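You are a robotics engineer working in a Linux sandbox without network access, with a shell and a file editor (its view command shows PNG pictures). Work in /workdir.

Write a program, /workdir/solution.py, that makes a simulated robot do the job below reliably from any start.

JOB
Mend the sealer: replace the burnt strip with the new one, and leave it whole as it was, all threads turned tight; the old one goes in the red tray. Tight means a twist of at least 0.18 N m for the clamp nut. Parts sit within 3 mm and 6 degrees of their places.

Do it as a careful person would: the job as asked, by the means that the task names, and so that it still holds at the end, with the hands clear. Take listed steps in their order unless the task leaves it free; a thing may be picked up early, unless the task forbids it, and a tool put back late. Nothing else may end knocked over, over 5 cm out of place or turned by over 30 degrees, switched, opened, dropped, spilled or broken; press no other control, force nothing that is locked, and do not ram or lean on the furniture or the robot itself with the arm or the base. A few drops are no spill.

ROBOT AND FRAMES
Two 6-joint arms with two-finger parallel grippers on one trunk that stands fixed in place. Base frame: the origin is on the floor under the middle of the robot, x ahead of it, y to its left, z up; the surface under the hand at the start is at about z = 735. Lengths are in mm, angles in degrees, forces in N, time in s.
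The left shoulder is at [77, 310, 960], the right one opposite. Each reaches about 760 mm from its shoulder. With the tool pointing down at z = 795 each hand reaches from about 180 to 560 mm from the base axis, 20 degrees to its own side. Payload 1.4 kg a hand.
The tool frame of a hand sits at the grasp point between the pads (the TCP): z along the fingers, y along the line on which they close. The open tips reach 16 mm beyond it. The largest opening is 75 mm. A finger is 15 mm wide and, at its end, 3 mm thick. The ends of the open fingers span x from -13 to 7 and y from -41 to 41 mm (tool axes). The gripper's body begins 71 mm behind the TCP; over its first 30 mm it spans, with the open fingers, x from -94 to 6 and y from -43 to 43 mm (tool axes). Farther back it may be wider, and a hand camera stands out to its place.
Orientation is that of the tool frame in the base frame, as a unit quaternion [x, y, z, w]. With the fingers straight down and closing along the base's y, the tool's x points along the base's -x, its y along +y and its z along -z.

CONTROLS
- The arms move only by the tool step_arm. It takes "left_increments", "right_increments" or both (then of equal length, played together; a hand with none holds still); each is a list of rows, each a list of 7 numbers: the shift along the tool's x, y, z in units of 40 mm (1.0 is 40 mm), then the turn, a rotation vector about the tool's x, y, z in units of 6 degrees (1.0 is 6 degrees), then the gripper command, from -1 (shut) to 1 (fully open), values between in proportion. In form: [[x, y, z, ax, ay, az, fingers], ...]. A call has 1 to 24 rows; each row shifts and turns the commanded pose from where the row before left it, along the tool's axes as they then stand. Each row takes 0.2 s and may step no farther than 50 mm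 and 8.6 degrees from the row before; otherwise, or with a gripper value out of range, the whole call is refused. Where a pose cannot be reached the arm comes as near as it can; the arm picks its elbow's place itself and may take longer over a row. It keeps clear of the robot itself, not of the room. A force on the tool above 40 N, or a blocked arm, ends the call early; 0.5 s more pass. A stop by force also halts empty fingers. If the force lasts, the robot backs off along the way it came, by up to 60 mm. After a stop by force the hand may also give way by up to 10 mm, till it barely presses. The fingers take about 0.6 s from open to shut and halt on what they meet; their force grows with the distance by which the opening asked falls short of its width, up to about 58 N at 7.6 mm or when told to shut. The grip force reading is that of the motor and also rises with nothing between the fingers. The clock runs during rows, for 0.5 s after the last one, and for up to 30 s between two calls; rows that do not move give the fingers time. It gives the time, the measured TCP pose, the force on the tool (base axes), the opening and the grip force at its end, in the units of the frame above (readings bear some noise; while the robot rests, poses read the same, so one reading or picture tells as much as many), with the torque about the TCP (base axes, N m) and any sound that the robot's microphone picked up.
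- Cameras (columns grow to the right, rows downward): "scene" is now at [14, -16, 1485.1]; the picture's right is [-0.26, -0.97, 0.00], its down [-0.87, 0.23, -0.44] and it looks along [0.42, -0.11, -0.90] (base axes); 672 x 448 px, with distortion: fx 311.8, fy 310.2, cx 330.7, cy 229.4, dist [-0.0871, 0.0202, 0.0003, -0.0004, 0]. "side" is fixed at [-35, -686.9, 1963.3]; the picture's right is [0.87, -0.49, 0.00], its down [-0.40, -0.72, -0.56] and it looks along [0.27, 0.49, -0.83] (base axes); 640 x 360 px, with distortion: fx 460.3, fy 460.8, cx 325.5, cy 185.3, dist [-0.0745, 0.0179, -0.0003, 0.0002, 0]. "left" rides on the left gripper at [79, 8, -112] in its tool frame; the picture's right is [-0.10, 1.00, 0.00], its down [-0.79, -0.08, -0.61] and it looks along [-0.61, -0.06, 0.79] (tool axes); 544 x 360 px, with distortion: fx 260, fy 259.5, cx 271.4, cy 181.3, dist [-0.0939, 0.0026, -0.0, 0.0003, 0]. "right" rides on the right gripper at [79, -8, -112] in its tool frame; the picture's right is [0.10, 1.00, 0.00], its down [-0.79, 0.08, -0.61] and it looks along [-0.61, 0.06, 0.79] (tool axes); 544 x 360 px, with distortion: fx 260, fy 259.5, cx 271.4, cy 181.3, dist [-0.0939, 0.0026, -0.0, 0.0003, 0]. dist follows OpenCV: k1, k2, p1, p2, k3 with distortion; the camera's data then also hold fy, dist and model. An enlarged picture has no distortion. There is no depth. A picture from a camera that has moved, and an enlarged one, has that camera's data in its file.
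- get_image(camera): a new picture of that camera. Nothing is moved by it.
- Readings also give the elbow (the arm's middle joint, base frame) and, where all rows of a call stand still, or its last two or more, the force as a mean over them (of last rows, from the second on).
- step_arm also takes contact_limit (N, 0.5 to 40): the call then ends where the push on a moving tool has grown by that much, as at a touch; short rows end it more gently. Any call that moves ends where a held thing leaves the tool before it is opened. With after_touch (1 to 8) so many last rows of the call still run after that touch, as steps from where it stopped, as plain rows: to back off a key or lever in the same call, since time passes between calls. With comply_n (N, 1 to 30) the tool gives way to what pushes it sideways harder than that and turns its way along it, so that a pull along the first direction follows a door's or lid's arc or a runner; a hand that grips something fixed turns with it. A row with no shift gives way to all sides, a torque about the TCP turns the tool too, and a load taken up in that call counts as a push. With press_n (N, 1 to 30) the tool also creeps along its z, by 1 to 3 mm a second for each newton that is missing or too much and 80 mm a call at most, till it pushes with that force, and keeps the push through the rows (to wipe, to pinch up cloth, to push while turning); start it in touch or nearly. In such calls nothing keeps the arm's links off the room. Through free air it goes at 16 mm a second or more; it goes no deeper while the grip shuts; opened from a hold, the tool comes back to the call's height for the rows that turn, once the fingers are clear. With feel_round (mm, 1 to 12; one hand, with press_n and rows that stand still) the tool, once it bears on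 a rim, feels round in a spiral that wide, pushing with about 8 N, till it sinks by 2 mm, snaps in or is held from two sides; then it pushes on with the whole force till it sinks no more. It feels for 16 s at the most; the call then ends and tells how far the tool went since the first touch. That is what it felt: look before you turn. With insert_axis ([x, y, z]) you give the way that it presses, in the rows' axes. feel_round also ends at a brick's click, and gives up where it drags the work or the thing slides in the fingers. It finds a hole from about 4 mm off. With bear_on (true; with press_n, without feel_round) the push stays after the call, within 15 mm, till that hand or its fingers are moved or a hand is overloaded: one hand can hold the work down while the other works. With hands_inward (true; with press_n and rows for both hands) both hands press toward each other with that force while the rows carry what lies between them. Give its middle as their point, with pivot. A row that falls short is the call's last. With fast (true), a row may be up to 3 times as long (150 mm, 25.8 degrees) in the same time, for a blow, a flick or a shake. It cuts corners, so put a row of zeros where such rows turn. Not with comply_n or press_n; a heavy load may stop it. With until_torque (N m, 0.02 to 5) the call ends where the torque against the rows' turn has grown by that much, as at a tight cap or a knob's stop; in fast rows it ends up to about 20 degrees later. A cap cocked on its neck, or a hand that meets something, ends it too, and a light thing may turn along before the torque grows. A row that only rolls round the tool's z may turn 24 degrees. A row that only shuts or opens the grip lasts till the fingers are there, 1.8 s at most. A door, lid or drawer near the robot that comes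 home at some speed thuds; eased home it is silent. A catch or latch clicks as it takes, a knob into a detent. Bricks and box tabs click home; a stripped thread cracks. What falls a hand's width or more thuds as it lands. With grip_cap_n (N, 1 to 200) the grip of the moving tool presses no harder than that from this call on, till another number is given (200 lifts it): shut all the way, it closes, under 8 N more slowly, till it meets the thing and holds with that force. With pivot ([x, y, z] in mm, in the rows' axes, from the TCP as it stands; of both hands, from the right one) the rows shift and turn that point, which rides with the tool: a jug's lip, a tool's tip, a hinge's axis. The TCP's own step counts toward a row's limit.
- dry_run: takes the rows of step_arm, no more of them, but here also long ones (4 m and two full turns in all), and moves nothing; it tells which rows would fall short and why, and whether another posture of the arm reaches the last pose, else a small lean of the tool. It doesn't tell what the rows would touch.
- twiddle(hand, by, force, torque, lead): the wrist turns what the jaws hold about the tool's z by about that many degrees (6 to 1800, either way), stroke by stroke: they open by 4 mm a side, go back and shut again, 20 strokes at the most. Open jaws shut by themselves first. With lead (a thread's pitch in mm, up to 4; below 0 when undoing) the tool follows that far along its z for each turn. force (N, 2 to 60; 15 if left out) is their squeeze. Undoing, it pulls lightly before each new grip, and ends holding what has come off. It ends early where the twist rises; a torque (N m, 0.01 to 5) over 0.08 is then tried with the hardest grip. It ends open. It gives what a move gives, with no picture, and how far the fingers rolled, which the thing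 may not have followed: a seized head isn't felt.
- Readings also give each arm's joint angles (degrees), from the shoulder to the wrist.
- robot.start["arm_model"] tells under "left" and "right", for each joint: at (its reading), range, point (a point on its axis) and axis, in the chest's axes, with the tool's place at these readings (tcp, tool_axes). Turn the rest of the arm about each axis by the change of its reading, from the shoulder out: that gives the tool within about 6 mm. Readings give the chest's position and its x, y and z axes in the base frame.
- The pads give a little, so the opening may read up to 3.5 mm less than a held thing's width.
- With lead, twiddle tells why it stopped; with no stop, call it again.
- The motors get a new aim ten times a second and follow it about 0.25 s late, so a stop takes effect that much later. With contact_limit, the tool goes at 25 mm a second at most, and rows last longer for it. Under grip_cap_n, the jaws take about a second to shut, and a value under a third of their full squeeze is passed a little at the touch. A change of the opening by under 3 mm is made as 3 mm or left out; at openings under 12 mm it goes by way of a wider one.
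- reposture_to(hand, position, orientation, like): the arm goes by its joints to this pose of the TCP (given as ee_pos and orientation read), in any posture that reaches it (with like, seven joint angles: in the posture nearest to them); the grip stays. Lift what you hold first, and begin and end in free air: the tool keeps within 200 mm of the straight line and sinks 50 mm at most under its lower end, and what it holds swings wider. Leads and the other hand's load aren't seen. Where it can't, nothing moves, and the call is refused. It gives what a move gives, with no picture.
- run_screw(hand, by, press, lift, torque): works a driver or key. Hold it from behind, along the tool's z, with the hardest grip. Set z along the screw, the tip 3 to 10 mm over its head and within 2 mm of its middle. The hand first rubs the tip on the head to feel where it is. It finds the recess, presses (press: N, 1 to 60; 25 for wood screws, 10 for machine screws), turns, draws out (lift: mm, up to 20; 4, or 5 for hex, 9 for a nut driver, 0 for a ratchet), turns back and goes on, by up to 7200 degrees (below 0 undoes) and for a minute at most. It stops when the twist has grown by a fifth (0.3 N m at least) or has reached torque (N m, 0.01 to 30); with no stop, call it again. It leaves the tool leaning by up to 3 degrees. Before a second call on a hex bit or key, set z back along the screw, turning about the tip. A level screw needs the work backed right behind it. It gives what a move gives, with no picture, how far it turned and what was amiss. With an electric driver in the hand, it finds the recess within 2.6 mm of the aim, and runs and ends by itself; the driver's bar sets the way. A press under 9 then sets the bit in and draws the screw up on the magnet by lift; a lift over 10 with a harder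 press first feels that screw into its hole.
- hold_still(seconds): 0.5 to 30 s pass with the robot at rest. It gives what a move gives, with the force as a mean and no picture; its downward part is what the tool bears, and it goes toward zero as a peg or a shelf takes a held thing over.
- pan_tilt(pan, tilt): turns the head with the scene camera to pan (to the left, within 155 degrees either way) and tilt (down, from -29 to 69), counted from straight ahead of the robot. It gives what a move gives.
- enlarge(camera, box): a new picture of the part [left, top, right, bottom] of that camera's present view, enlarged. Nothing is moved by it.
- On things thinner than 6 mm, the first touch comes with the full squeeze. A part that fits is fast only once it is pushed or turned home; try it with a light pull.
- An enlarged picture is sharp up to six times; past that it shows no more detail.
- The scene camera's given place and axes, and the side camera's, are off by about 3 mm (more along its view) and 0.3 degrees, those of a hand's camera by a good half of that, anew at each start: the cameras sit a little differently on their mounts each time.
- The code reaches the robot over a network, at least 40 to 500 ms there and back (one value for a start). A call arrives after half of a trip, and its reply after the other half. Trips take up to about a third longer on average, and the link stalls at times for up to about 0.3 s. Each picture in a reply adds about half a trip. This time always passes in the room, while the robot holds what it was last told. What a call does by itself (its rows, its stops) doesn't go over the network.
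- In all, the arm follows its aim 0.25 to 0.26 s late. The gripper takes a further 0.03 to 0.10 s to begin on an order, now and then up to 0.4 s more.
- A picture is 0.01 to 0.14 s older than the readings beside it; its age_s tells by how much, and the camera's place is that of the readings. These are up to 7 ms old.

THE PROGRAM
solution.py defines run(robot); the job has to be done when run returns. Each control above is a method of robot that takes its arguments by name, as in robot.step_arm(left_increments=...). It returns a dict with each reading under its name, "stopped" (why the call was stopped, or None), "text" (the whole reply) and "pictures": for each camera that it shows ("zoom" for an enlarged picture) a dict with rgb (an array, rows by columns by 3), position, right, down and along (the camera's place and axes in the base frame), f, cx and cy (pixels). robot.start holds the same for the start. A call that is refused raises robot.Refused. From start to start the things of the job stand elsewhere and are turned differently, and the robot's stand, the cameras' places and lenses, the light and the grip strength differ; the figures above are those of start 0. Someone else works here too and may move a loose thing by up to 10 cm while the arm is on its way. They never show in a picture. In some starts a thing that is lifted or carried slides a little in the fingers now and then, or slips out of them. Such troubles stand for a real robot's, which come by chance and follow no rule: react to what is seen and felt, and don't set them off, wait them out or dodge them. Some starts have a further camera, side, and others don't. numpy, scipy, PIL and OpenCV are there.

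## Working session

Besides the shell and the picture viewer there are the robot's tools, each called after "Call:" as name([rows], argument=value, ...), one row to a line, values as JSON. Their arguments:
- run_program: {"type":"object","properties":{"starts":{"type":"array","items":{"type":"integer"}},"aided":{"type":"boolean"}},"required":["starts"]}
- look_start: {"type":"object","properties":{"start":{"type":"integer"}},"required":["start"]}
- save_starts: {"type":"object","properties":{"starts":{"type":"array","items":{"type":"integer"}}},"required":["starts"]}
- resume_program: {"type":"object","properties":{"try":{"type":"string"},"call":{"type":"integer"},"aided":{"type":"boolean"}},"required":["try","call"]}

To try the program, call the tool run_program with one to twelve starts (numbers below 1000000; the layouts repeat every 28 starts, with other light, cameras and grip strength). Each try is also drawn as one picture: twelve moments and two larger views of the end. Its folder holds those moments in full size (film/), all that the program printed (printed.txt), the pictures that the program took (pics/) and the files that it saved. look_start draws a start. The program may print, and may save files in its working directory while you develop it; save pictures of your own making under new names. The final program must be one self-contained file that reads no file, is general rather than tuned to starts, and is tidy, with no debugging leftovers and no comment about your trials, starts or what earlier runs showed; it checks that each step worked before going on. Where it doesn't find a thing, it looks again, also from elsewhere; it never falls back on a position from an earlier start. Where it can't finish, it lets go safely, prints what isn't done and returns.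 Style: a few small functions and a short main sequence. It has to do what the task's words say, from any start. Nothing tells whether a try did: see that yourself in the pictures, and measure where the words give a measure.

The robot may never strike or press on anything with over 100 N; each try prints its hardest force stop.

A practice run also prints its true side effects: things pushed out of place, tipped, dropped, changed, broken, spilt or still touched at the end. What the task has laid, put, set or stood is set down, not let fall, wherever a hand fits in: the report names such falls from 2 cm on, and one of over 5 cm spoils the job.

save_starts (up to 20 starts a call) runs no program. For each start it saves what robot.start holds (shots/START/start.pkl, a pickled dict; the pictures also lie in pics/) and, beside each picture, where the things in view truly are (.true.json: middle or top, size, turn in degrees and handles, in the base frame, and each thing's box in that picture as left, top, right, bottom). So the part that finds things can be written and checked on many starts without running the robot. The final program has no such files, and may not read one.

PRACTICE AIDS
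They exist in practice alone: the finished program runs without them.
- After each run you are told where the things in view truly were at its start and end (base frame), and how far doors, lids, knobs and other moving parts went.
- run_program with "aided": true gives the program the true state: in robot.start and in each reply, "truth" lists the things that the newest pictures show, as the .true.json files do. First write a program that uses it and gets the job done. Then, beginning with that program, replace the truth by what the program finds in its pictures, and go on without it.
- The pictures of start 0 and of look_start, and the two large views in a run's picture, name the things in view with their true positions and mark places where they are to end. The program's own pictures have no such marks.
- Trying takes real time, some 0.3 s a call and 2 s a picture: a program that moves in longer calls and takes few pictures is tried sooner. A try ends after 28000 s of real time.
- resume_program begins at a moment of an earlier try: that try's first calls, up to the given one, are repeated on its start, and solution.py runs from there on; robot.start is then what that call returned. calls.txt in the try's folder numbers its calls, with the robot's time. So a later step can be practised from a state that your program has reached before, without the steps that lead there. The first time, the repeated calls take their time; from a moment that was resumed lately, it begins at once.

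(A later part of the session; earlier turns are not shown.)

View /workdir/tmp/a.png

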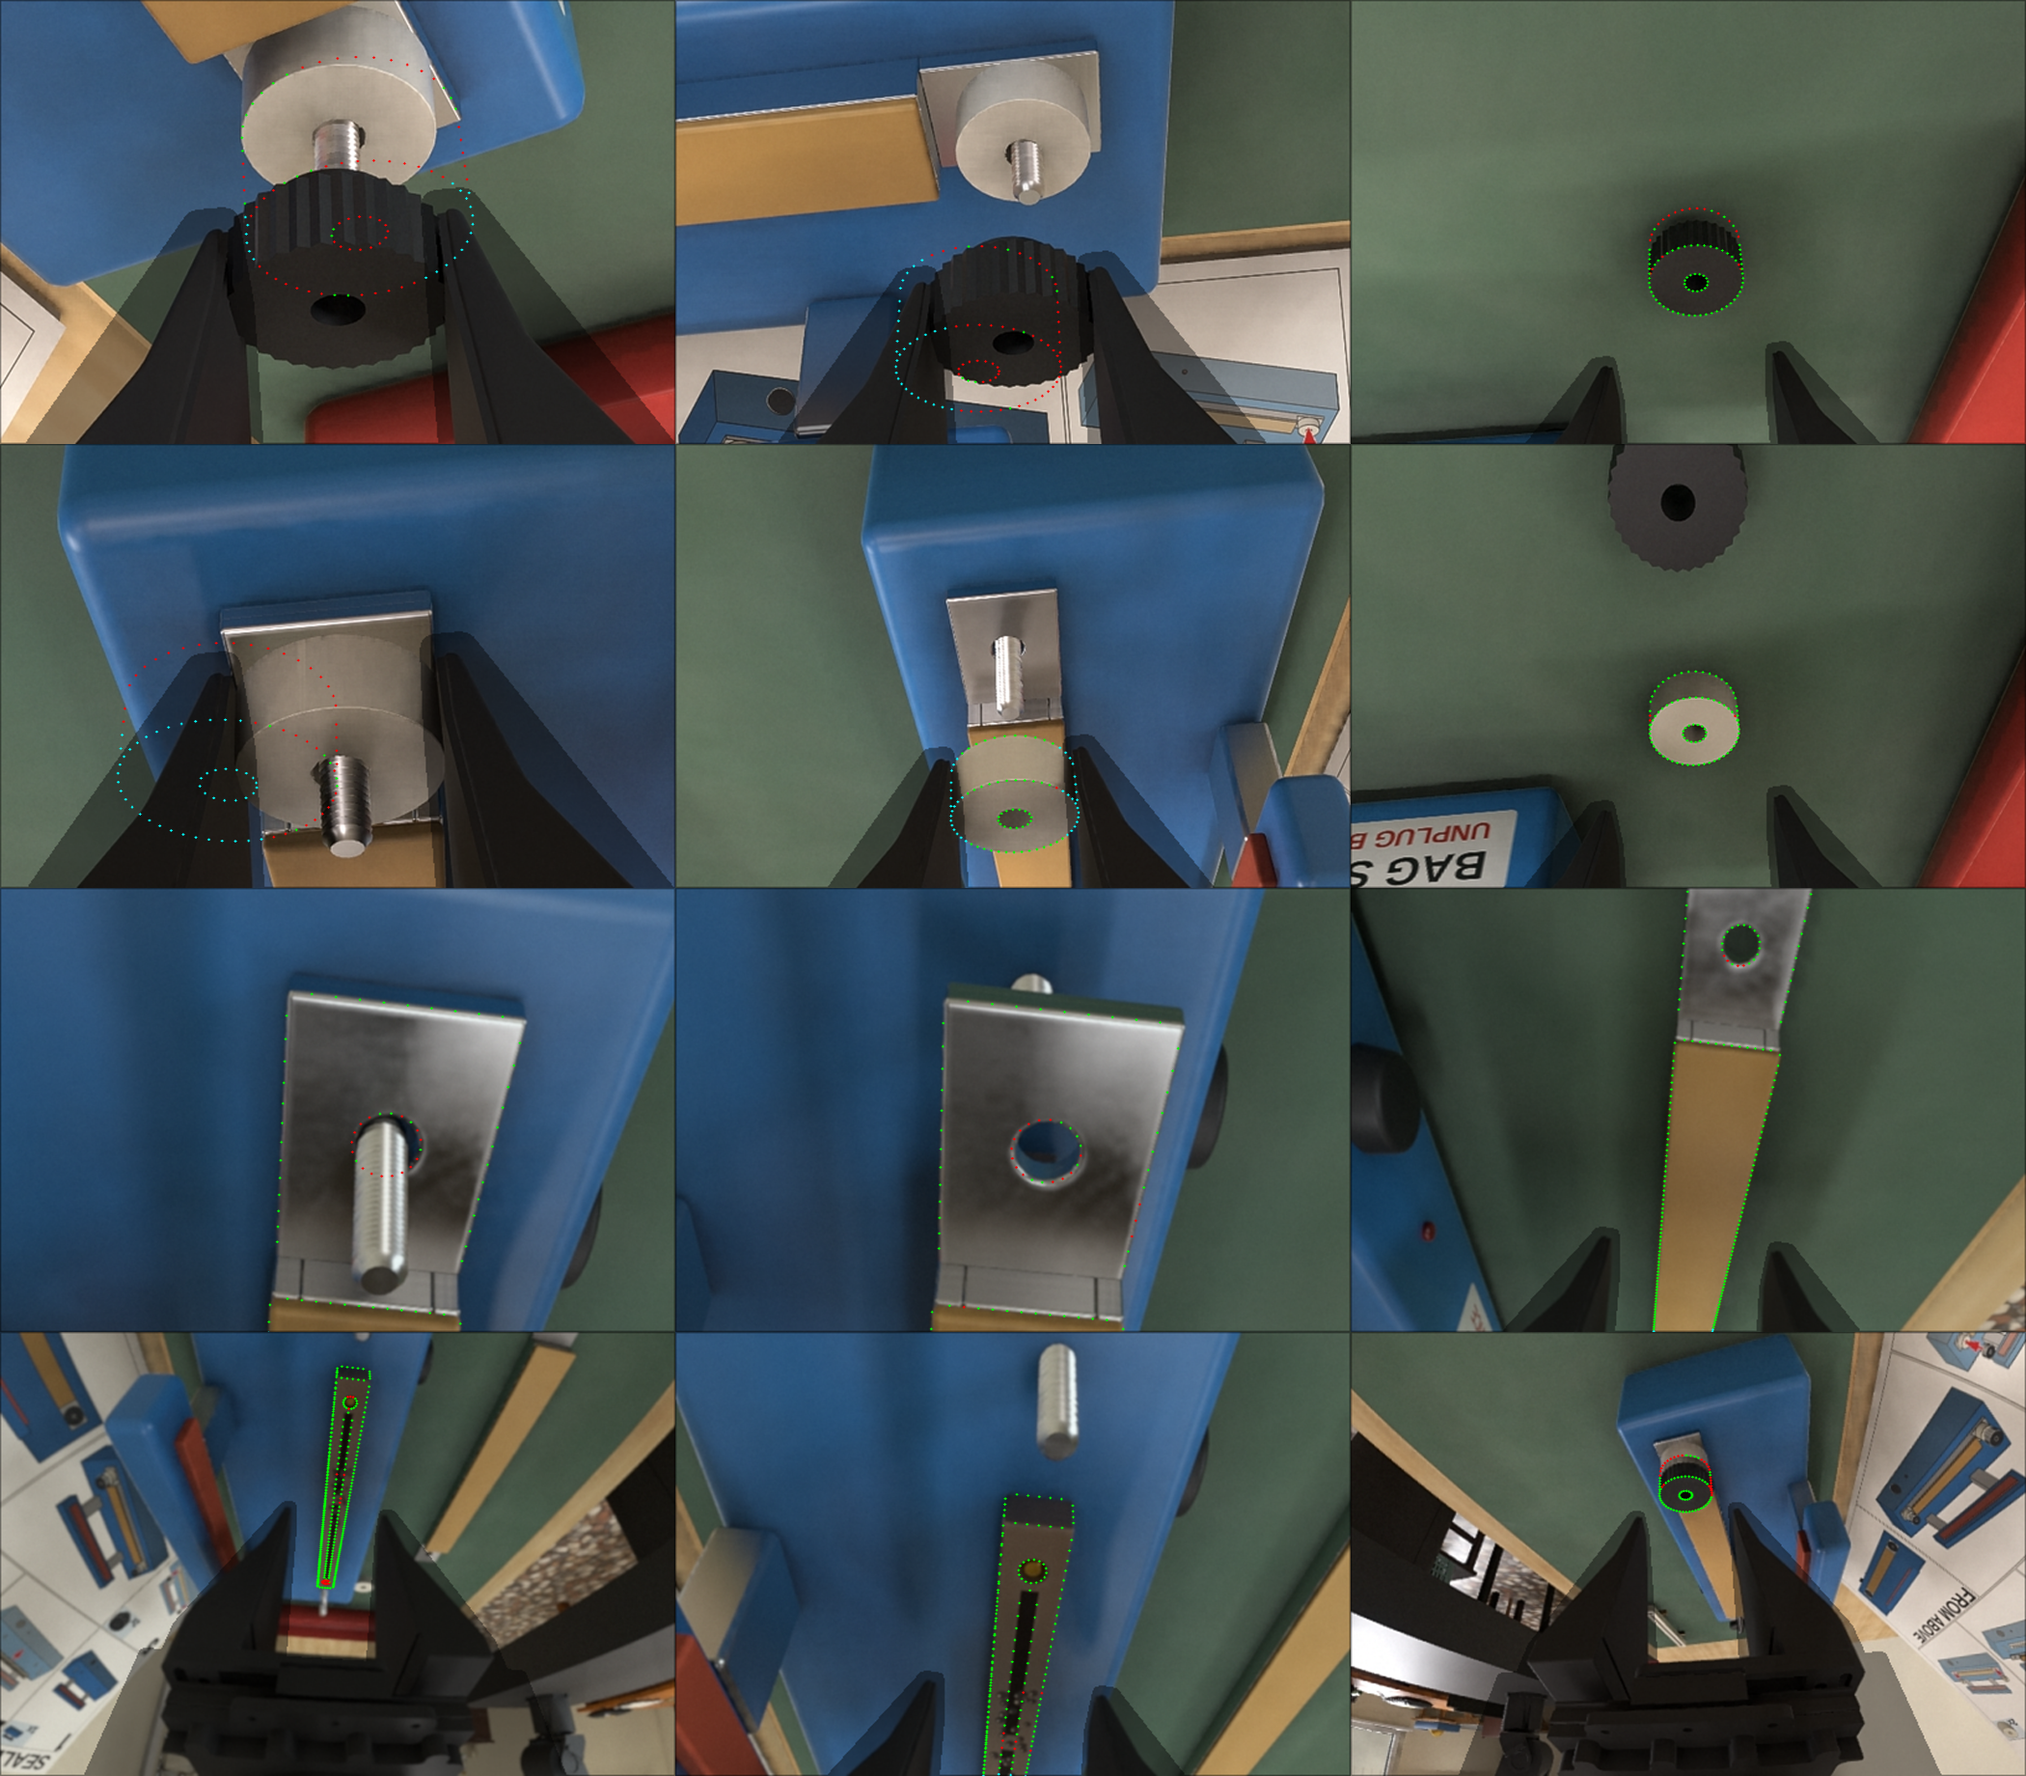

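```bash
cd /workdir && ls && ls src runs && wc -l src/*.py
```

```text
ba.py
exp.py
kin.py
lib0.py
lib1.py
lib2.py
mont.py
old
pics
runs
shots
solution.py
src
start0
t1.py
t2.py
t3.py
t4.py
t5.py
t6.py
t7.py
t8.py
tmp
vis.py
runs:
003_start0
004_start0
005_start0
005_start12
005_start21
005_start7
006_start0
007_start0
008_start0
009_start0
010_start0
011_start0
012_start0
012_start7
013_start3
014_start0
015_start0
016_start0
016_start1
016_start10
016_start12
016_start2
016_start21
016_start27
016_start4
016_start6
016_start7
016_start8
016_start9

src:
arm.py
dev.py
geom.py
oldvis.py
things.py
vision.py
  177 src/arm.py
   36 src/dev.py
   58 src/geom.py
  138 src/oldvis.py
   84 src/things.py
  198 src/vision.py
  691 total
```

```bash
cd /workdir && cat src/geom.py src/dev.py src/vision.py
```

```text
import itertools

import cv2
import numpy as np
from numpy.linalg import inv, norm
from scipy.ndimage import gaussian_filter1d
from scipy.spatial.transform import Rotation


class Failed(Exception):
    """A step could not be done."""


# ---------------------------------------------------------------- poses (4 x 4; mm and degrees)

def unit(v):
    return v / (norm(v, axis=-1, keepdims=True) + 1e-12)


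def pose(position=(0, 0, 0), axes=np.eye(3)):
    T = np.eye(4)
    T[:3, :3], T[:3, 3] = axes, position
    return T


def twist(x):
    return pose(x[:3], cv2.Rodrigues(np.radians(np.array(x[3:6], float)))[0])


def untwist(T):
    return np.r_[T[:3, 3], np.degrees(Rotation.from_matrix(T[:3, :3]).as_rotvec())]


def at(x=0, y=0, z=0, yaw=0):
    return twist([x, y, z, 0, 0, yaw])


def apply(T, points):
    return np.asarray(points) @ T[:3, :3].T + T[:3, 3]


def nudge(T, x):
    """T shifted and turned about its own origin, in the outer frame's axes."""
    return pose(T[:3, 3] + x[:3], twist(x)[:3, :3] @ T[:3, :3])


def gap(A, B):
    """The nudge that takes B to A."""
    return np.r_[A[:3, 3] - B[:3, 3], untwist(A @ inv(B))[3:]]


def raised(T, height):
    return pose((0, 0, height)) @ T


def yaw_of(T):
    return np.degrees(np.arctan2(T[1, 0], T[0, 0]))


import pickle, json, os
np.set_printoptions(precision=2, suppress=True, linewidth=200)
LOG = open('log.txt', 'w')
class Proxy:
    n = 0; last = {}; truth = {}
    def __init__(s, robot): s.robot = robot; s.start = robot.start; s.Refused = robot.Refused; Proxy.last = robot.start
    def __getattr__(s, name):
        def call(**kw):
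            r = getattr(s.robot, name)(**kw); Proxy.n += 1
            if 'clock' in r: Proxy.last = r
            if r.get('pictures') and 'truth' in r: Proxy.truth = r['truth']
            return r
        return call
    def __reduce__(s): return (str, ('robot',))
def log(*a): print('[%d %.0f]' % (Proxy.n, Proxy.last.get('clock', 0)), *a, file=LOG, flush=True)
def things(*names): return [(t['name'], t['centre'], t['yaw'], t['tilt']) for t in Proxy.truth if 'centre' in t and any(n in t['name'] for n in names)]
def save(tag, **state):
    dump = lambda o: ('OBJ', type(o).__name__, {k: dump(v) for k, v in vars(o).items() if k != 'robot'}) if type(o).__module__ == Proxy.__module__ else {k: dump(v) for k, v in o.items()} if type(o) is dict else [dump(v) for v in o] if type(o) is list else o
    pickle.dump((Proxy.n, dump(state)), open(f'ck_{tag}.pkl', 'wb')); log('CHECKPOINT', tag, 'call', Proxy.n)
def restore(path, robot):
    def load(o):
        if type(o) is tuple and o and isinstance(o[0], str) and o[0] == 'OBJ':
            x = object.__new__(globals()[o[1]]); vars(x).update(load(o[2])); x.robot = robot; return x
        return {k: load(v) for k, v in o.items()} if type(o) is dict else [load(v) for v in o] if type(o) is list else o
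    Proxy.n, state = pickle.load(open(path, 'rb')); return load(state)

KEEP = []; DRAW = True; FITS = []
def log_view(arm, picture, view):
    view.n = Proxy.n; KEEP.append(dict(n=Proxy.n, side=arm.side if arm else 'scene', picture=picture, camera=view.camera, opening=arm.opening if arm else 0, truth=Proxy.truth))
def log_fit(view, pixels, matched, seen):
    im = cv2.resize(np.clip(view.rgb[..., ::-1] * (.6 + .4 * view.free[..., None]), 0, 255).astype(np.uint8), None, fx=2, fy=2, interpolation=cv2.INTER_CUBIC)
    for u, m, s in zip(pixels, matched, seen):
        cv2.circle(im, tuple(int((a + .5) * 32 - 8) for a in u), 24, (0, 255, 0) if m else (0, 0, 255) if s else (255, 255, 0), -1, cv2.LINE_AA, 4)
    FITS.append(im); del FITS[:-16]
    if DRAW: cv2.imwrite('fit_%04d_%d.jpg' % (getattr(view, 'n', 0), len(pixels)), im)

# ---------------------------------------------------------------- pictures

MAT_TINT = np.array([-.12, -.22])  # log(red / green) and log(blue / green) of the green mat
TONES = {  # how much a tint belongs to one of the sealer's plain colours, from 0 to 1
    'blue': lambda r, b: np.clip((b - r - .15) / .5, 0, 1),
    'tan': lambda r, b: np.clip((r - b - .1) / .6, 0, 1),
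    'red': lambda r, b: np.clip((r - .3) / .4, 0, 1),
    'green': lambda r, b: np.clip((.25 - r) / .4, 0, 1) * np.clip((.15 - b) / .2, 0, 1)}


def sample(image, pixels):
    return cv2.remap(image, pixels.astype(np.float32), None, cv2.INTER_LINEAR)


class View:
    """A picture with its camera's lens and pose, and a mask of where it shows the room."""

    def __init__(self, picture, camera=None):
        axes = np.transpose([picture['right'], picture['down'], picture['along']])
        stated = pose(picture['position'], Rotation.from_matrix(axes).as_matrix())
        self.camera = stated if camera is None else camera
        self.focal = np.array([picture['f'], picture.get('fy', picture['f'])])
        self.centre = np.array([picture['cx'], picture['cy']])
        self.lens = np.array(picture.get('dist', [0] * 5), float)
        self.rgb = picture['rgb'].astype(np.float32)
        r, g, b = cv2.split(np.log(cv2.GaussianBlur(self.rgb, (0, 0), .7) + 8))
        self.tint = np.dstack([r - g, b - g, (r + g + b) / 3])
        self.free = np.zeros(r.shape, np.float32)
        self.free[1:-1, 1:-1] = 1

    def project(self, points):
        seen = apply(inv(self.camera), points)
        xy = seen[..., :2] / np.maximum(seen[..., 2:], 1e-3)
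        k1, k2, p1, p2, _ = self.lens
        r2 = np.minimum((xy * xy).sum(-1, keepdims=True), 2.6)
        xy = np.clip(xy, -9, 9)
        bent = xy * (1 + k1 * r2 + k2 * r2 * r2) + 2 * xy[..., :1] * xy[..., 1:] * [p1, p2]
        return self.centre + self.focal * (bent + (r2 + 2 * xy * xy) * [p2, p1])

    def mask(self, corners):
        outline = cv2.convexHull(self.project(corners).astype(np.int32))
        cv2.fillConvexPoly(self.free, outline, 0)
        cv2.polylines(self.free, [outline], True, 0, int(self.focal[0] / 45))

    def likeness(self, colour):
        """How much each pixel has a colour, which is given relative to the mat's."""
        green = norm(self.tint[..., :2] - MAT_TINT, axis=2) < .12
        mat = np.median(self.tint[green], 0) if green.sum() > 200 else np.r_[MAT_TINT, 4.4]
        red, blue, light = cv2.split((self.tint - mat).astype(np.float32))
        (r, b), spread, (darkest, lightest) = colour
        off = np.maximum(darkest - light, 0) + np.maximum(light - lightest, 0)
        return np.exp(-((red - r) ** 2 + (blue - b) ** 2) / (2 * spread ** 2) - off ** 2 / .06)


def search(view, colour, size, frame, level, span, usable):
    """Finds an upright patch of a colour and size, within span of a frame's origin.

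    usable(points) weighs the places, from 0 to 1. Returns the best pose and its score."""
    step, (length, width, height) = 2, size
    x, y = np.meshgrid(*(np.arange(-half, half + 1, step) for half in span), indexing='ij')
    points = apply(frame, np.dstack([x, y, np.full(x.shape, level + .75 * height)]))
    pixels = view.project(points)
    free = sample(view.free, pixels)
    match = sample(view.likeness(colour), pixels) * free
    weight = usable(points)
    reach = int(length / 2 + 16) // step * step
    u, v = np.meshgrid(*[np.arange(-reach, reach + 1, step)] * 2, indexing='ij')
    best = -1, None
    for yaw in range(0, 180, 2) if length > width else [0]:
        along, across = apply(at(yaw=-yaw), np.dstack([u, v, u * 0])).transpose(2, 0, 1)[:2]
        outside = (np.maximum(abs(along) - length / 2, abs(across) - width / 2) if length > width
                   else np.hypot(u, v) - width / 2)
        inner, rim = outside < 0, (outside > 3) & (outside < 14)
        kernel = (inner / inner.sum() - rim / rim.sum()).astype(np.float32)
        score = cv2.filter2D(match, -1, kernel, borderType=cv2.BORDER_CONSTANT) * weight
        i = np.unravel_index(score.argmax(), score.shape)
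        if score[i] > best[0]:
            best = score[i], frame @ at(x[i], y[i], level, yaw)
    return best[1], best[0]


# An edge set is an array [points, outward normals, tangents] x count x 3, in a thing's frame.

def box_edges(eye, low, high, spacing, radius=0, creases=False):
    """The outline of a box with rounded edges, as seen from eye."""
    low, high, axes, edges = np.add(low, radius), np.subtract(high, radius), np.eye(3), []
    for a, sb, sc in itertools.product(range(3), (-1, 1), (-1, 1)):
        b, c = (a + 1) % 3, (a + 2) % 3
        corner = axes[b] * (high if sb > 0 else low) + axes[c] * (high if sc > 0 else low)
        faces = int(sb * (eye - corner)[b] > 0) + int(sc * (eye - corner)[c] > 0)
        if faces == 1 or faces == 2 and creases:
            normal = unit(np.cross(axes[a], eye - corner))
            normal *= 1 if normal @ (sb * axes[b] + sc * axes[c]) > 0 else -1
            stops = np.linspace(low[a], high[a], int((high - low)[a] / spacing) + 2)[1:-1]
            edges += [(corner + radius * normal + s * axes[a], normal, axes[a]) for s in stops]
    return np.reshape(edges, (-1, 3, 3)).transpose(1, 0, 2)


def flat_edges(low, high, z, spacing):
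    """The outline of a level rectangle."""
    above = np.r_[np.add(low, high) / 2, z + 1e4]
    return box_edges(above, (*low, z), (*high, z), spacing)


def ring_edges(centre, radius, count):
    angle = np.linspace(0, 2 * np.pi, count, endpoint=False)
    normal = np.c_[np.cos(angle), np.sin(angle), 0 * angle]
    return np.array([centre + radius * normal, normal, np.cross([0, 0, 1], normal)])


def hidden(eye, points, low, high):
    """Whether a box stands between the eye and each point."""
    ray = points - eye + 1e-6
    a, b = (np.array(low) - eye) / ray, (np.array(high) - eye) / ray
    enter, leave = np.minimum(a, b).max(-1), np.maximum(a, b).min(-1)
    return (enter < leave) & (enter < 1) & (leave > 0)


def trace(view, place, shape, pivot):
    """A shape's edge points in the picture, their normals, and how a nudge about pivot moves them."""
    sets = shape(apply(inv(place), view.camera[:3, 3]))
    points, normals, tangents = np.concatenate([edges for _, edges in sets], 1) @ place[:3, :3].T
    tones = np.concatenate([[tone] * edges.shape[1] for tone, edges in sets])
    points += place[:3, 3]
    pixels = view.project(points)
    shift = lambda step: view.project(points + step) - pixels
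    across = unit(shift(tangents * .1))[:, ::-1] * [1, -1]
    across *= np.where((shift(normals * .1) * across).sum(1) < 0, -1, 1)[:, None]
    slope = np.stack([(shift(axis * .01) * across).sum(1) * 100 for axis in np.eye(3)], 1)
    J = np.c_[slope, np.radians(np.cross(points - pivot, slope))]
    near = (pixels > -30).all(1) & (pixels < np.add(view.free.shape[::-1], 30)).all(1)
    return pixels[near], across[near], J[near], tones[near]


def contrast(view, pixels, across, tones, reach):
    """How strong an edge lies at each offset from each point, and where that can be seen."""
    probes = pixels[:, None] + across[:, None] * np.arange(-reach - 3, reach + 4)[:, None]
    step = lambda rows: cv2.filter2D(rows, -1, np.array([[1, 1, 1, 0, -1, -1, -1]]) / 3)[:, 3:-3]
    tint = sample(view.tint, probes)
    strength = np.tanh(norm(step(tint), axis=2) / .25)
    for tone, shade in TONES.items():
        if tone in tones:
            strength[tones == tone] = np.maximum(step(shade(tint[..., 0], tint[..., 1])), 0)[tones == tone]
    free = cv2.erode(sample(view.free, probes), np.ones((1, 7)))[:, 3:-3] > .99
    return strength * free, free


def crossing(view, pixels, across):
    """Moves rough edge points to where the colour is halfway between the two sides."""
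    offsets = np.arange(-3, 3.1, .5)
    for _ in range(2):
        colours = sample(view.rgb, pixels[:, None] + across[:, None] * offsets[:, None])
        inner, outer = colours[:, :2].mean(1, keepdims=True), colours[:, -2:].mean(1, keepdims=True)
        share = ((colours - outer) * (inner - outer)).sum(2) / (((inner - outer) ** 2).sum(2) + 1)
        pixels = pixels + across * (np.clip(share, 0, 1).mean(1, keepdims=True) - .5) * 6.5
    return pixels


def fit(view, guess, shape, doubt, pivot):
    """Lays a shape's edges on the picture's, starting from a guess with a covariance about pivot.

    Returns the pose, its covariance, the share of the visible edge that matched, and its count."""
    placed = lambda x: pose(pivot) @ twist(x) @ pose(-pivot) @ guess
    random, x, prior, spread = np.random.default_rng(0), np.zeros(6), inv(doubt), doubt
    for _ in range(2):
        pixels, across, J, tones = trace(view, placed(x), shape, pivot)
        if len(pixels) < 10:
            return guess, doubt, 0, 0
        reach = int(np.clip(3.5 * np.percentile(((J @ spread) * J).sum(1), 80) ** .5, 12, 70))
        strength, step = contrast(view, pixels, across, tones, reach)[0], np.zeros(6)
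        for blur in reach / np.array([5, 6, 8, 12]):
            soft = gaussian_filter1d(strength, blur, axis=1) * blur
            soft[:, [0, -1]] = 0
            tries = random.multivariate_normal(step, spread, 1500)
            columns = np.clip(np.rint(tries @ J.T).astype(int) + reach, 0, 2 * reach)
            gain = soft[np.arange(len(soft)), columns].sum(1) - (((tries + x) @ prior) * (tries + x)).sum(1) / 2
            best = tries[np.argsort(-gain)[:40]]
            step, spread = best.mean(0), np.cov(best.T) * 1.5
        x, spread = x + step, spread * 4 + doubt * .01
    for reach, scale in (8, 3), (5, 1.5), (3, .8), (3, .6):
        pixels, across, J, tones = trace(view, placed(x), shape, pivot)
        if len(pixels) < 10:
            return guess, doubt, 0, 0
        strength, free = contrast(view, pixels, across, tones, reach)
        peak, seen = strength.argmax(1) - reach, free.all(1)
        found = seen & (strength.max(1) > .35) & (abs(peak) < reach)
        offset = ((crossing(view, pixels + across * peak[:, None], across) - pixels) * across).sum(1)
        step = np.zeros(6)
        for _ in range(5):
            weight = found / (1 + ((offset - J @ step) / scale) ** 2)
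            information = J.T @ (J * weight[:, None]) + prior
            step = np.linalg.solve(information, J.T @ (weight * offset) - prior @ x)
        x = x + step
    matched = found & (abs(offset - J @ step) < 1.3)
    log_fit(view, pixels + across * (J @ step)[:, None], matched, seen)
    return placed(x), inv(information), matched.sum() / max(seen.sum(), 1), matched.sum()
```

```bash
cd /workdir && cat src/things.py src/arm.py
```

```text
# ---------------------------------------------------------------- the things

# The sealer's frame lies on its top, midway between the studs, with y along them and x toward
# the lid. A part's frame lies in the middle of its underside, with x along its length.
TABLE = 735
MAT = -58                               # the mat's top
MAT_LOW, MAT_HIGH = (-210.8, -417.2), (110.6, 417.2)
STUD, STUD_TOP, PIN_TOP = 120, 27, 9
BODY = (-29.8, -150, -53.5), (69.9, 150, 0)
LID = (55.6, -109.4, 40.8), (71.9, 109.4, 69.7)
PAD = (52.2, -97.7, 48.5), (55.6, 97.7, 62.1)
KNOB = (-42, -92, -44), (-29, -64, -14)
LEGS = [((56, y - 14, 1), (73, y + 14, 40)) for y in (-70, 70)]
CLAMPS = [((-15, y - 17, 1), (15, y + 17, 32)) for y in (-STUD, STUD)]
BLUE = (-.28, .5), .16, (-1, 1)


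def sealer_shape(eye):
    sets = [('blue', box_edges(eye, *BODY, 6, 5.4), [LID, PAD]),
            ('blue', box_edges(eye, *LID, 8, 3.2), [BODY, PAD]),
            ('red', box_edges(eye, *PAD, 5, .5), [BODY] + [LID] * int(eye[0] > 56)),
            ('green', flat_edges(MAT_LOW, MAT_HIGH, MAT - .7, 14), [BODY, LID, PAD])]
    blocked = lambda points, boxes: np.any(
        [hidden(eye, points, np.subtract(low, 1), np.add(high, 1)) for low, high in boxes], 0)
    return [(tone, edges[:, ~blocked(edges[0], boxes + LEGS + CLAMPS + [KNOB])])
            for tone, edges, boxes in sets]


def disc_shape(radius, height, hole):
    def shape(eye):
        foot = ring_edges([0, 0, 0], radius, 40)
        facing = ((eye - foot[0]) * foot[1]).sum(1) > 0
        toward, turn = np.arctan2(eye[1], eye[0]), np.arccos(min(1, radius / norm(eye[:2])))
        normals = [np.array([np.cos(a), np.sin(a), 0]) for a in (toward - turn, toward + turn)]
        sides = [(radius * n + [0, 0, z], n, [0, 0, 1]) for n in normals for z in np.arange(2, height - 1, 2)]
        return [('any', edges) for edges in (ring_edges([0, 0, height], radius, 48), foot[:, facing],
                                             ring_edges([0, 0, height], hole, 16), np.transpose(sides, (1, 0, 2)))]
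    return shape


def strip_shape(eye):
    body = box_edges(eye, (-96, -7, 0), (96, 7, 10), 2.5, creases=True)
    holes = [ring_edges([x, 0, 10], 3, 16) for x in (-85, 85)]
    return [('any', edges) for edges in (body, flat_edges((-80, -2), (80, 2), 10, 3.9), *holes)]


def cover_shape(eye):
    end = np.sign(eye[0])
    tab = flat_edges((end * 119 - 17, -12.4), (end * 119 + 17, 12.4), 4, 2.5)
    return [('tan', box_edges(eye, (-101.7, -12.55, 11.35), (101.7, 12.55, 14), 2, .3)),
            ('any', tab[:, abs(tab[0, :, 0]) > 104]), ('any', ring_edges([end * STUD, 0, 4], 4.1, 20))]


class Part:
    """A loose thing: what it looks like, how it can be gripped, and where it was last seen."""

    def __init__(self, name, size, colour, shape=None, patch=None, grip=(0, 0)):
        self.name, self.size, self.colour, self.shape = name, size, colour, shape
        self.patch, self.round, self.pose = patch or size, size[0] == size[1], None
        # Long parts are held toward the camera's end, so that this end shows beside the fingers.
        offset, height = grip
        self.grips = [at(yaw=yaw) @ at(-offset, 0, height)
                      for yaw in (range(-105, 106, 15) if self.round else (0, 180))]
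        self.gape = size[1] + 16

    def distance(self, points):
        """How far points stay outside the column that reaches from the floor to the part's top."""
        local = apply(inv(self.pose), points)
        return np.max([abs(local[..., 0]) - self.size[0] / 2, abs(local[..., 1]) - self.size[1] / 2,
                       local[..., 2] - self.size[2]], 0)


def make_parts():
    pale, dark = ((.19, .1), .09, (.3, 3)), ((.18, .14), .1, (-3, -.3))
    parts = [Part('new strip', (192, 14, 10), pale, strip_shape, grip=(30, 4)),
             Part('burnt strip', (192, 14, 10), ((.31, .05), .1, (-1.5, .2)), strip_shape, grip=(30, 4)),
             Part('cover', (272, 25, 14), ((.41, -.29), .1, (-.3, 3)), cover_shape, (203, 25, 18), (60, 5)),
             Part('tray', (240, 85, 26), ((1.1, .05), .3, (-1.5, 1)))]
    for side in 'left', 'right':
        parts += [Part(side + ' collar', (26, 26, 11), pale, disc_shape(13, 11, 3.4), grip=(0, 4.5)),
                  Part(side + ' nut', (27, 27, 15), dark, disc_shape(13.3, 15, 3.3), grip=(0, 5))]
    return {part.name: part for part in parts}


# ---------------------------------------------------------------- arms

# The hand frame sits between the fingertips, with z up while the tool leans 20 degrees toward
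# its camera; that lean keeps the gripper off the sealer's lid.
HAND = twist([0, 0, 16, 0, 20, 0]) @ pose(axes=np.diag([-1., 1, -1]))
CAMERA = {'left': inv(HAND) @ twist([79.01, 7.76, -111.57, -28.45, -31.39, 91.78]),
          'right': inv(HAND) @ twist([78.84, -7.73, -112.47, -30.57, -27.74, 81.08])}
JOINTS = [0, 1, 3, 4, 5, 6]
FRICTION = np.array([.3, .55, .4, .2, .15, .2])  # degrees by which a moving joint trails
SLACK = .145  # degrees of play, each way, between the first joint and its motor
FINGER = apply(inv(HAND), [(6.5, 0, 16), (-6, 0, 16), (6.5, 3.5, 16), (-6, 3.5, 16), (-55, 0, -30), (7, 24, -56),
                           (-95, 24, -56), (7, 0, -71), (-95, 0, -71), (7, 24, -71)])
PALM = apply(inv(HAND), list(itertools.product((7, -95), (-50, 50), (-66, -110))))


class Arm:
    """An arm, with a running estimate of how its true pose differs from its readings."""

    def __init__(self, robot, side):
        self.robot, self.side = robot, side
        self.sign = 1 if side == 'left' else -1
        model = robot.start['arm_model'][side]
        self.zero, self.points, self.axes, self.range = (
            np.array(model[key], float)[JOINTS] for key in ('at', 'point', 'axis', 'range'))
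        self.range[2, 0] = 20
        self.chest = pose(robot.start['chest position'], np.transpose(robot.start['chest axes']))
        self.end = pose(model['tcp'], np.transpose(model['tool_axes'])) @ HAND
        # Joint offsets, sag under gravity, a fixed shift, and play that changes with each move.
        self.error = np.zeros(19)
        self.doubt = np.diag(np.square([2] * 5 + [3, .5, .5, 1, 1] + [3] * 3 + [1] * 3 + [.2] * 3))
        self.motor, self.slack = 0, 0
        self.read(robot.start)
        self.slack = 0
        self.command, self.gape = self.reading, self.opening
        self.wide = View(robot.start['pictures'][side])

    def read(self, reply):
        mine = lambda key: np.array(reply[f'{self.side}_{key}'], float)
        stated = pose(mine('ee_pos'), Rotation.from_quat(mine('orientation')).as_matrix()) @ HAND
        self.joints, self.opening = mine('joint angles')[JOINTS], float(mine('opening'))
        self.force, self.moment = mine('force'), mine('moment')
        T, J, _ = self.chain(self.joints)
        self.swing(self.joints[0] + np.linalg.solve(J, gap(stated, T))[0] - self.motor)
        self.reading = nudge(stated, J[:, 0] * self.slack)

    def swing(self, angle):
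        self.motor, self.slack = self.motor + angle, np.clip(self.slack - angle, -SLACK, SLACK)

    def chain(self, joints):
        """The hand's pose, its Jacobian, and the effect of each error term on it."""
        T, points, axes = self.chest, [], []
        for point, axis, angle in zip(self.points, self.axes, joints - self.zero):
            points.append(apply(T, point))
            axes.append(T[:3, :3] @ axis)
            T = T @ twist(np.r_[point, axis * angle]) @ pose(-point)
        T, points, axes = T @ self.end, np.array(points), np.array(axes)
        J = np.c_[np.radians(np.cross(axes, T[:3, 3] - points)), axes].T
        lever = (np.cross(apply(T, [-12, 0, 150]) - points, [0, 0, -.01]) * axes).sum(1)
        return T, J, np.c_[J, (J * lever)[:, 1:5], np.eye(6)[:, :3], np.eye(6)]

    def hand(self):
        return nudge(self.reading, self.chain(self.joints)[2] @ self.error)

    def solve(self, goal, joints=None):
        """Joint angles for a hand pose, and how far they stay from their limits."""
        if joints is None:
            bearing = np.degrees(np.arctan2(goal[1, 3] - self.sign * 300, goal[0, 3] - 60))
            joints = np.r_[-self.sign * bearing, 30, 90, 55, 90, self.sign * (yaw_of(goal) - bearing)]
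        for _ in range(15):
            T, J, A = self.chain(joints)
            miss = gap(goal, nudge(T, A @ self.error))
            joints = joints + np.clip(np.linalg.solve(J.T @ J + 1e-3 * np.eye(6), J.T @ miss), -15, 15)
            if abs(miss).max() < .3:
                return joints, min((joints - self.range[:, 0]).min(), (self.range[:, 1] - joints).min())
        return joints, -90

    def margin(self, *goals):
        return min(self.solve(goal)[1] for goal in goals)

    def play(self, commands, fast=False, **options):
        """Sends commanded hand poses as rows. Returns why the arm stopped, if it did."""
        rows, before = [], self.reading
        limit = [90] * 3 + [16] * 3 if fast else [28] * 3 + [8.4] * 3
        for command in commands:
            start, step = self.command, gap(command, self.command)
            parts = int(max(norm(step[:3]) / limit[0], norm(step[3:]) / limit[3])) + 1
            for k in range(1, parts + 1):
                last, self.command = self.command, nudge(start, step * k / parts)
                row = untwist(HAND @ inv(last) @ self.command @ inv(HAND)) / [40, 40, 40, 6, 6, 6]
                rows.append([*row.tolist(), min(1, self.gape / 37.5 - 1)])
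        if fast:
            options['fast'] = True
        for i in range(0, len(rows), 24):
            reply = self.robot.step_arm(**{self.side + '_increments': rows[i:i + 24]}, **options)
            stopped = reply['stopped'] or ('out of reach' in reply['text'] and 'out of reach')
            if stopped:
                log('STOP', stopped, [line for line in reply['text'].split('\n') if not line.startswith(('left_', 'right_', 'chest', 'head'))])
                break
        self.read(reply)
        if stopped:
            self.command = self.reading
        moved = min(1, norm(gap(self.reading, before)) / 15)
        self.doubt[13:, 13:] += moved * np.diag(np.square([.5, .5, .4, .1, .1, .1]))
        return stopped

    def follow(self, goals, free=True, **options):
        """Moves through true hand poses, leading each joint by its friction."""
        joints, commands = self.solve(self.hand(), self.joints)[0], []
        for goal in goals:
            last, joints = joints, self.solve(goal, joints)[0]
            _, J, A = self.chain(joints)
            if goal is not goals[-1]:
                self.swing(joints[0] - last[0])
            commands.append(nudge(goal, J @ (FRICTION * np.clip((joints - last) / .15, -1, 1)) - A @ self.error))
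        before = self.reading
        stopped = self.play(commands, **options)
        if free and not stopped:
            # The robot doesn't tell its commanded pose; in free air the readings show where it is.
            lag = np.linalg.solve(J, gap(self.command, self.reading))
            moving = (abs(np.linalg.solve(J, gap(self.reading, before))) > .2) & (abs(joints - last) > .1)
            due = np.where(moving, FRICTION * np.sign(joints - last), np.clip(lag, -FRICTION, FRICTION))
            if norm((J @ (due - lag))[:3]) < 7 or len(goals) > 4:
                self.command = nudge(self.command, J @ (due - lag) * .5)
        return stopped

    def go(self, goal, pace=25, **options):
        start, end = untwist(self.hand()), untwist(goal)
        count = int(max(norm((end - start)[:3]) / pace, norm((end - start)[3:]) / 7.5)) + 1
        return self.follow([twist(x) for x in np.linspace(start, end, count + 1)[1:]], **options)

    def settle(self, goal, tolerance=1., tries=6):
        for k in range(tries):
            if norm(gap(goal, self.hand())[:3] * [1, 1, .6]) < tolerance:
                break
            self.go(goal, pace=8)
        log('   settle', k, gap(goal, self.hand()))

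    def relax(self):
        self.play([self.reading])

    def grip(self, gape, force=200):
        self.gape = gape
        self.play([self.command], grip_cap_n=force)
        log('   grip', gape, self.opening)

    def view(self, around=None):
        """A picture from the hand's camera; with around, enlarged on those points."""
        hand = self.hand()
        camera = hand @ CAMERA[self.side]
        if around is None:
            picture = self.robot.get_image(camera=self.side)['pictures'][self.side]
        else:
            pixels = self.wide.project(apply(self.wide.camera @ inv(camera), around))
            low = np.clip(pixels.min(0), 0, [430, 270])
            high = np.clip(pixels.max(0), low + [110, 85], [544, 360])
            picture = self.robot.enlarge(camera=self.side, box=[int(v) for v in (*low, *high)])['pictures']['zoom']
        view = View(picture, camera)
        log_view(self, picture, view)
        for side in -1, 1:
            view.mask(apply(hand, (FINGER + [0, self.opening / 2, 0]) * [1, side, 1]))
        view.mask(apply(hand, PALM))
        return view

    def calibrate(self, sealer):
        """Looks at the sealer to learn where the hand truly is. Tells whether it was seen well."""
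        hand, A = self.hand(), self.chain(self.joints)[2]
        doubt = A @ self.doubt @ A.T
        seen, blur, share, count = fit(self.view(), sealer, sealer_shape, doubt * 2.5, hand[:3, 3])
        miss = gap(sealer @ inv(seen) @ hand, hand)
        log('look', miss, count, round(share, 2), 'tip', gap(sealer @ inv(seen) @ hand, sealer)[:3])
        if share < .5 or count < 40:
            return False
        gain = self.doubt @ A.T @ inv(doubt + blur)
        self.error, self.doubt = self.error + gain @ miss, self.doubt - gain @ A @ self.doubt
        return True
```

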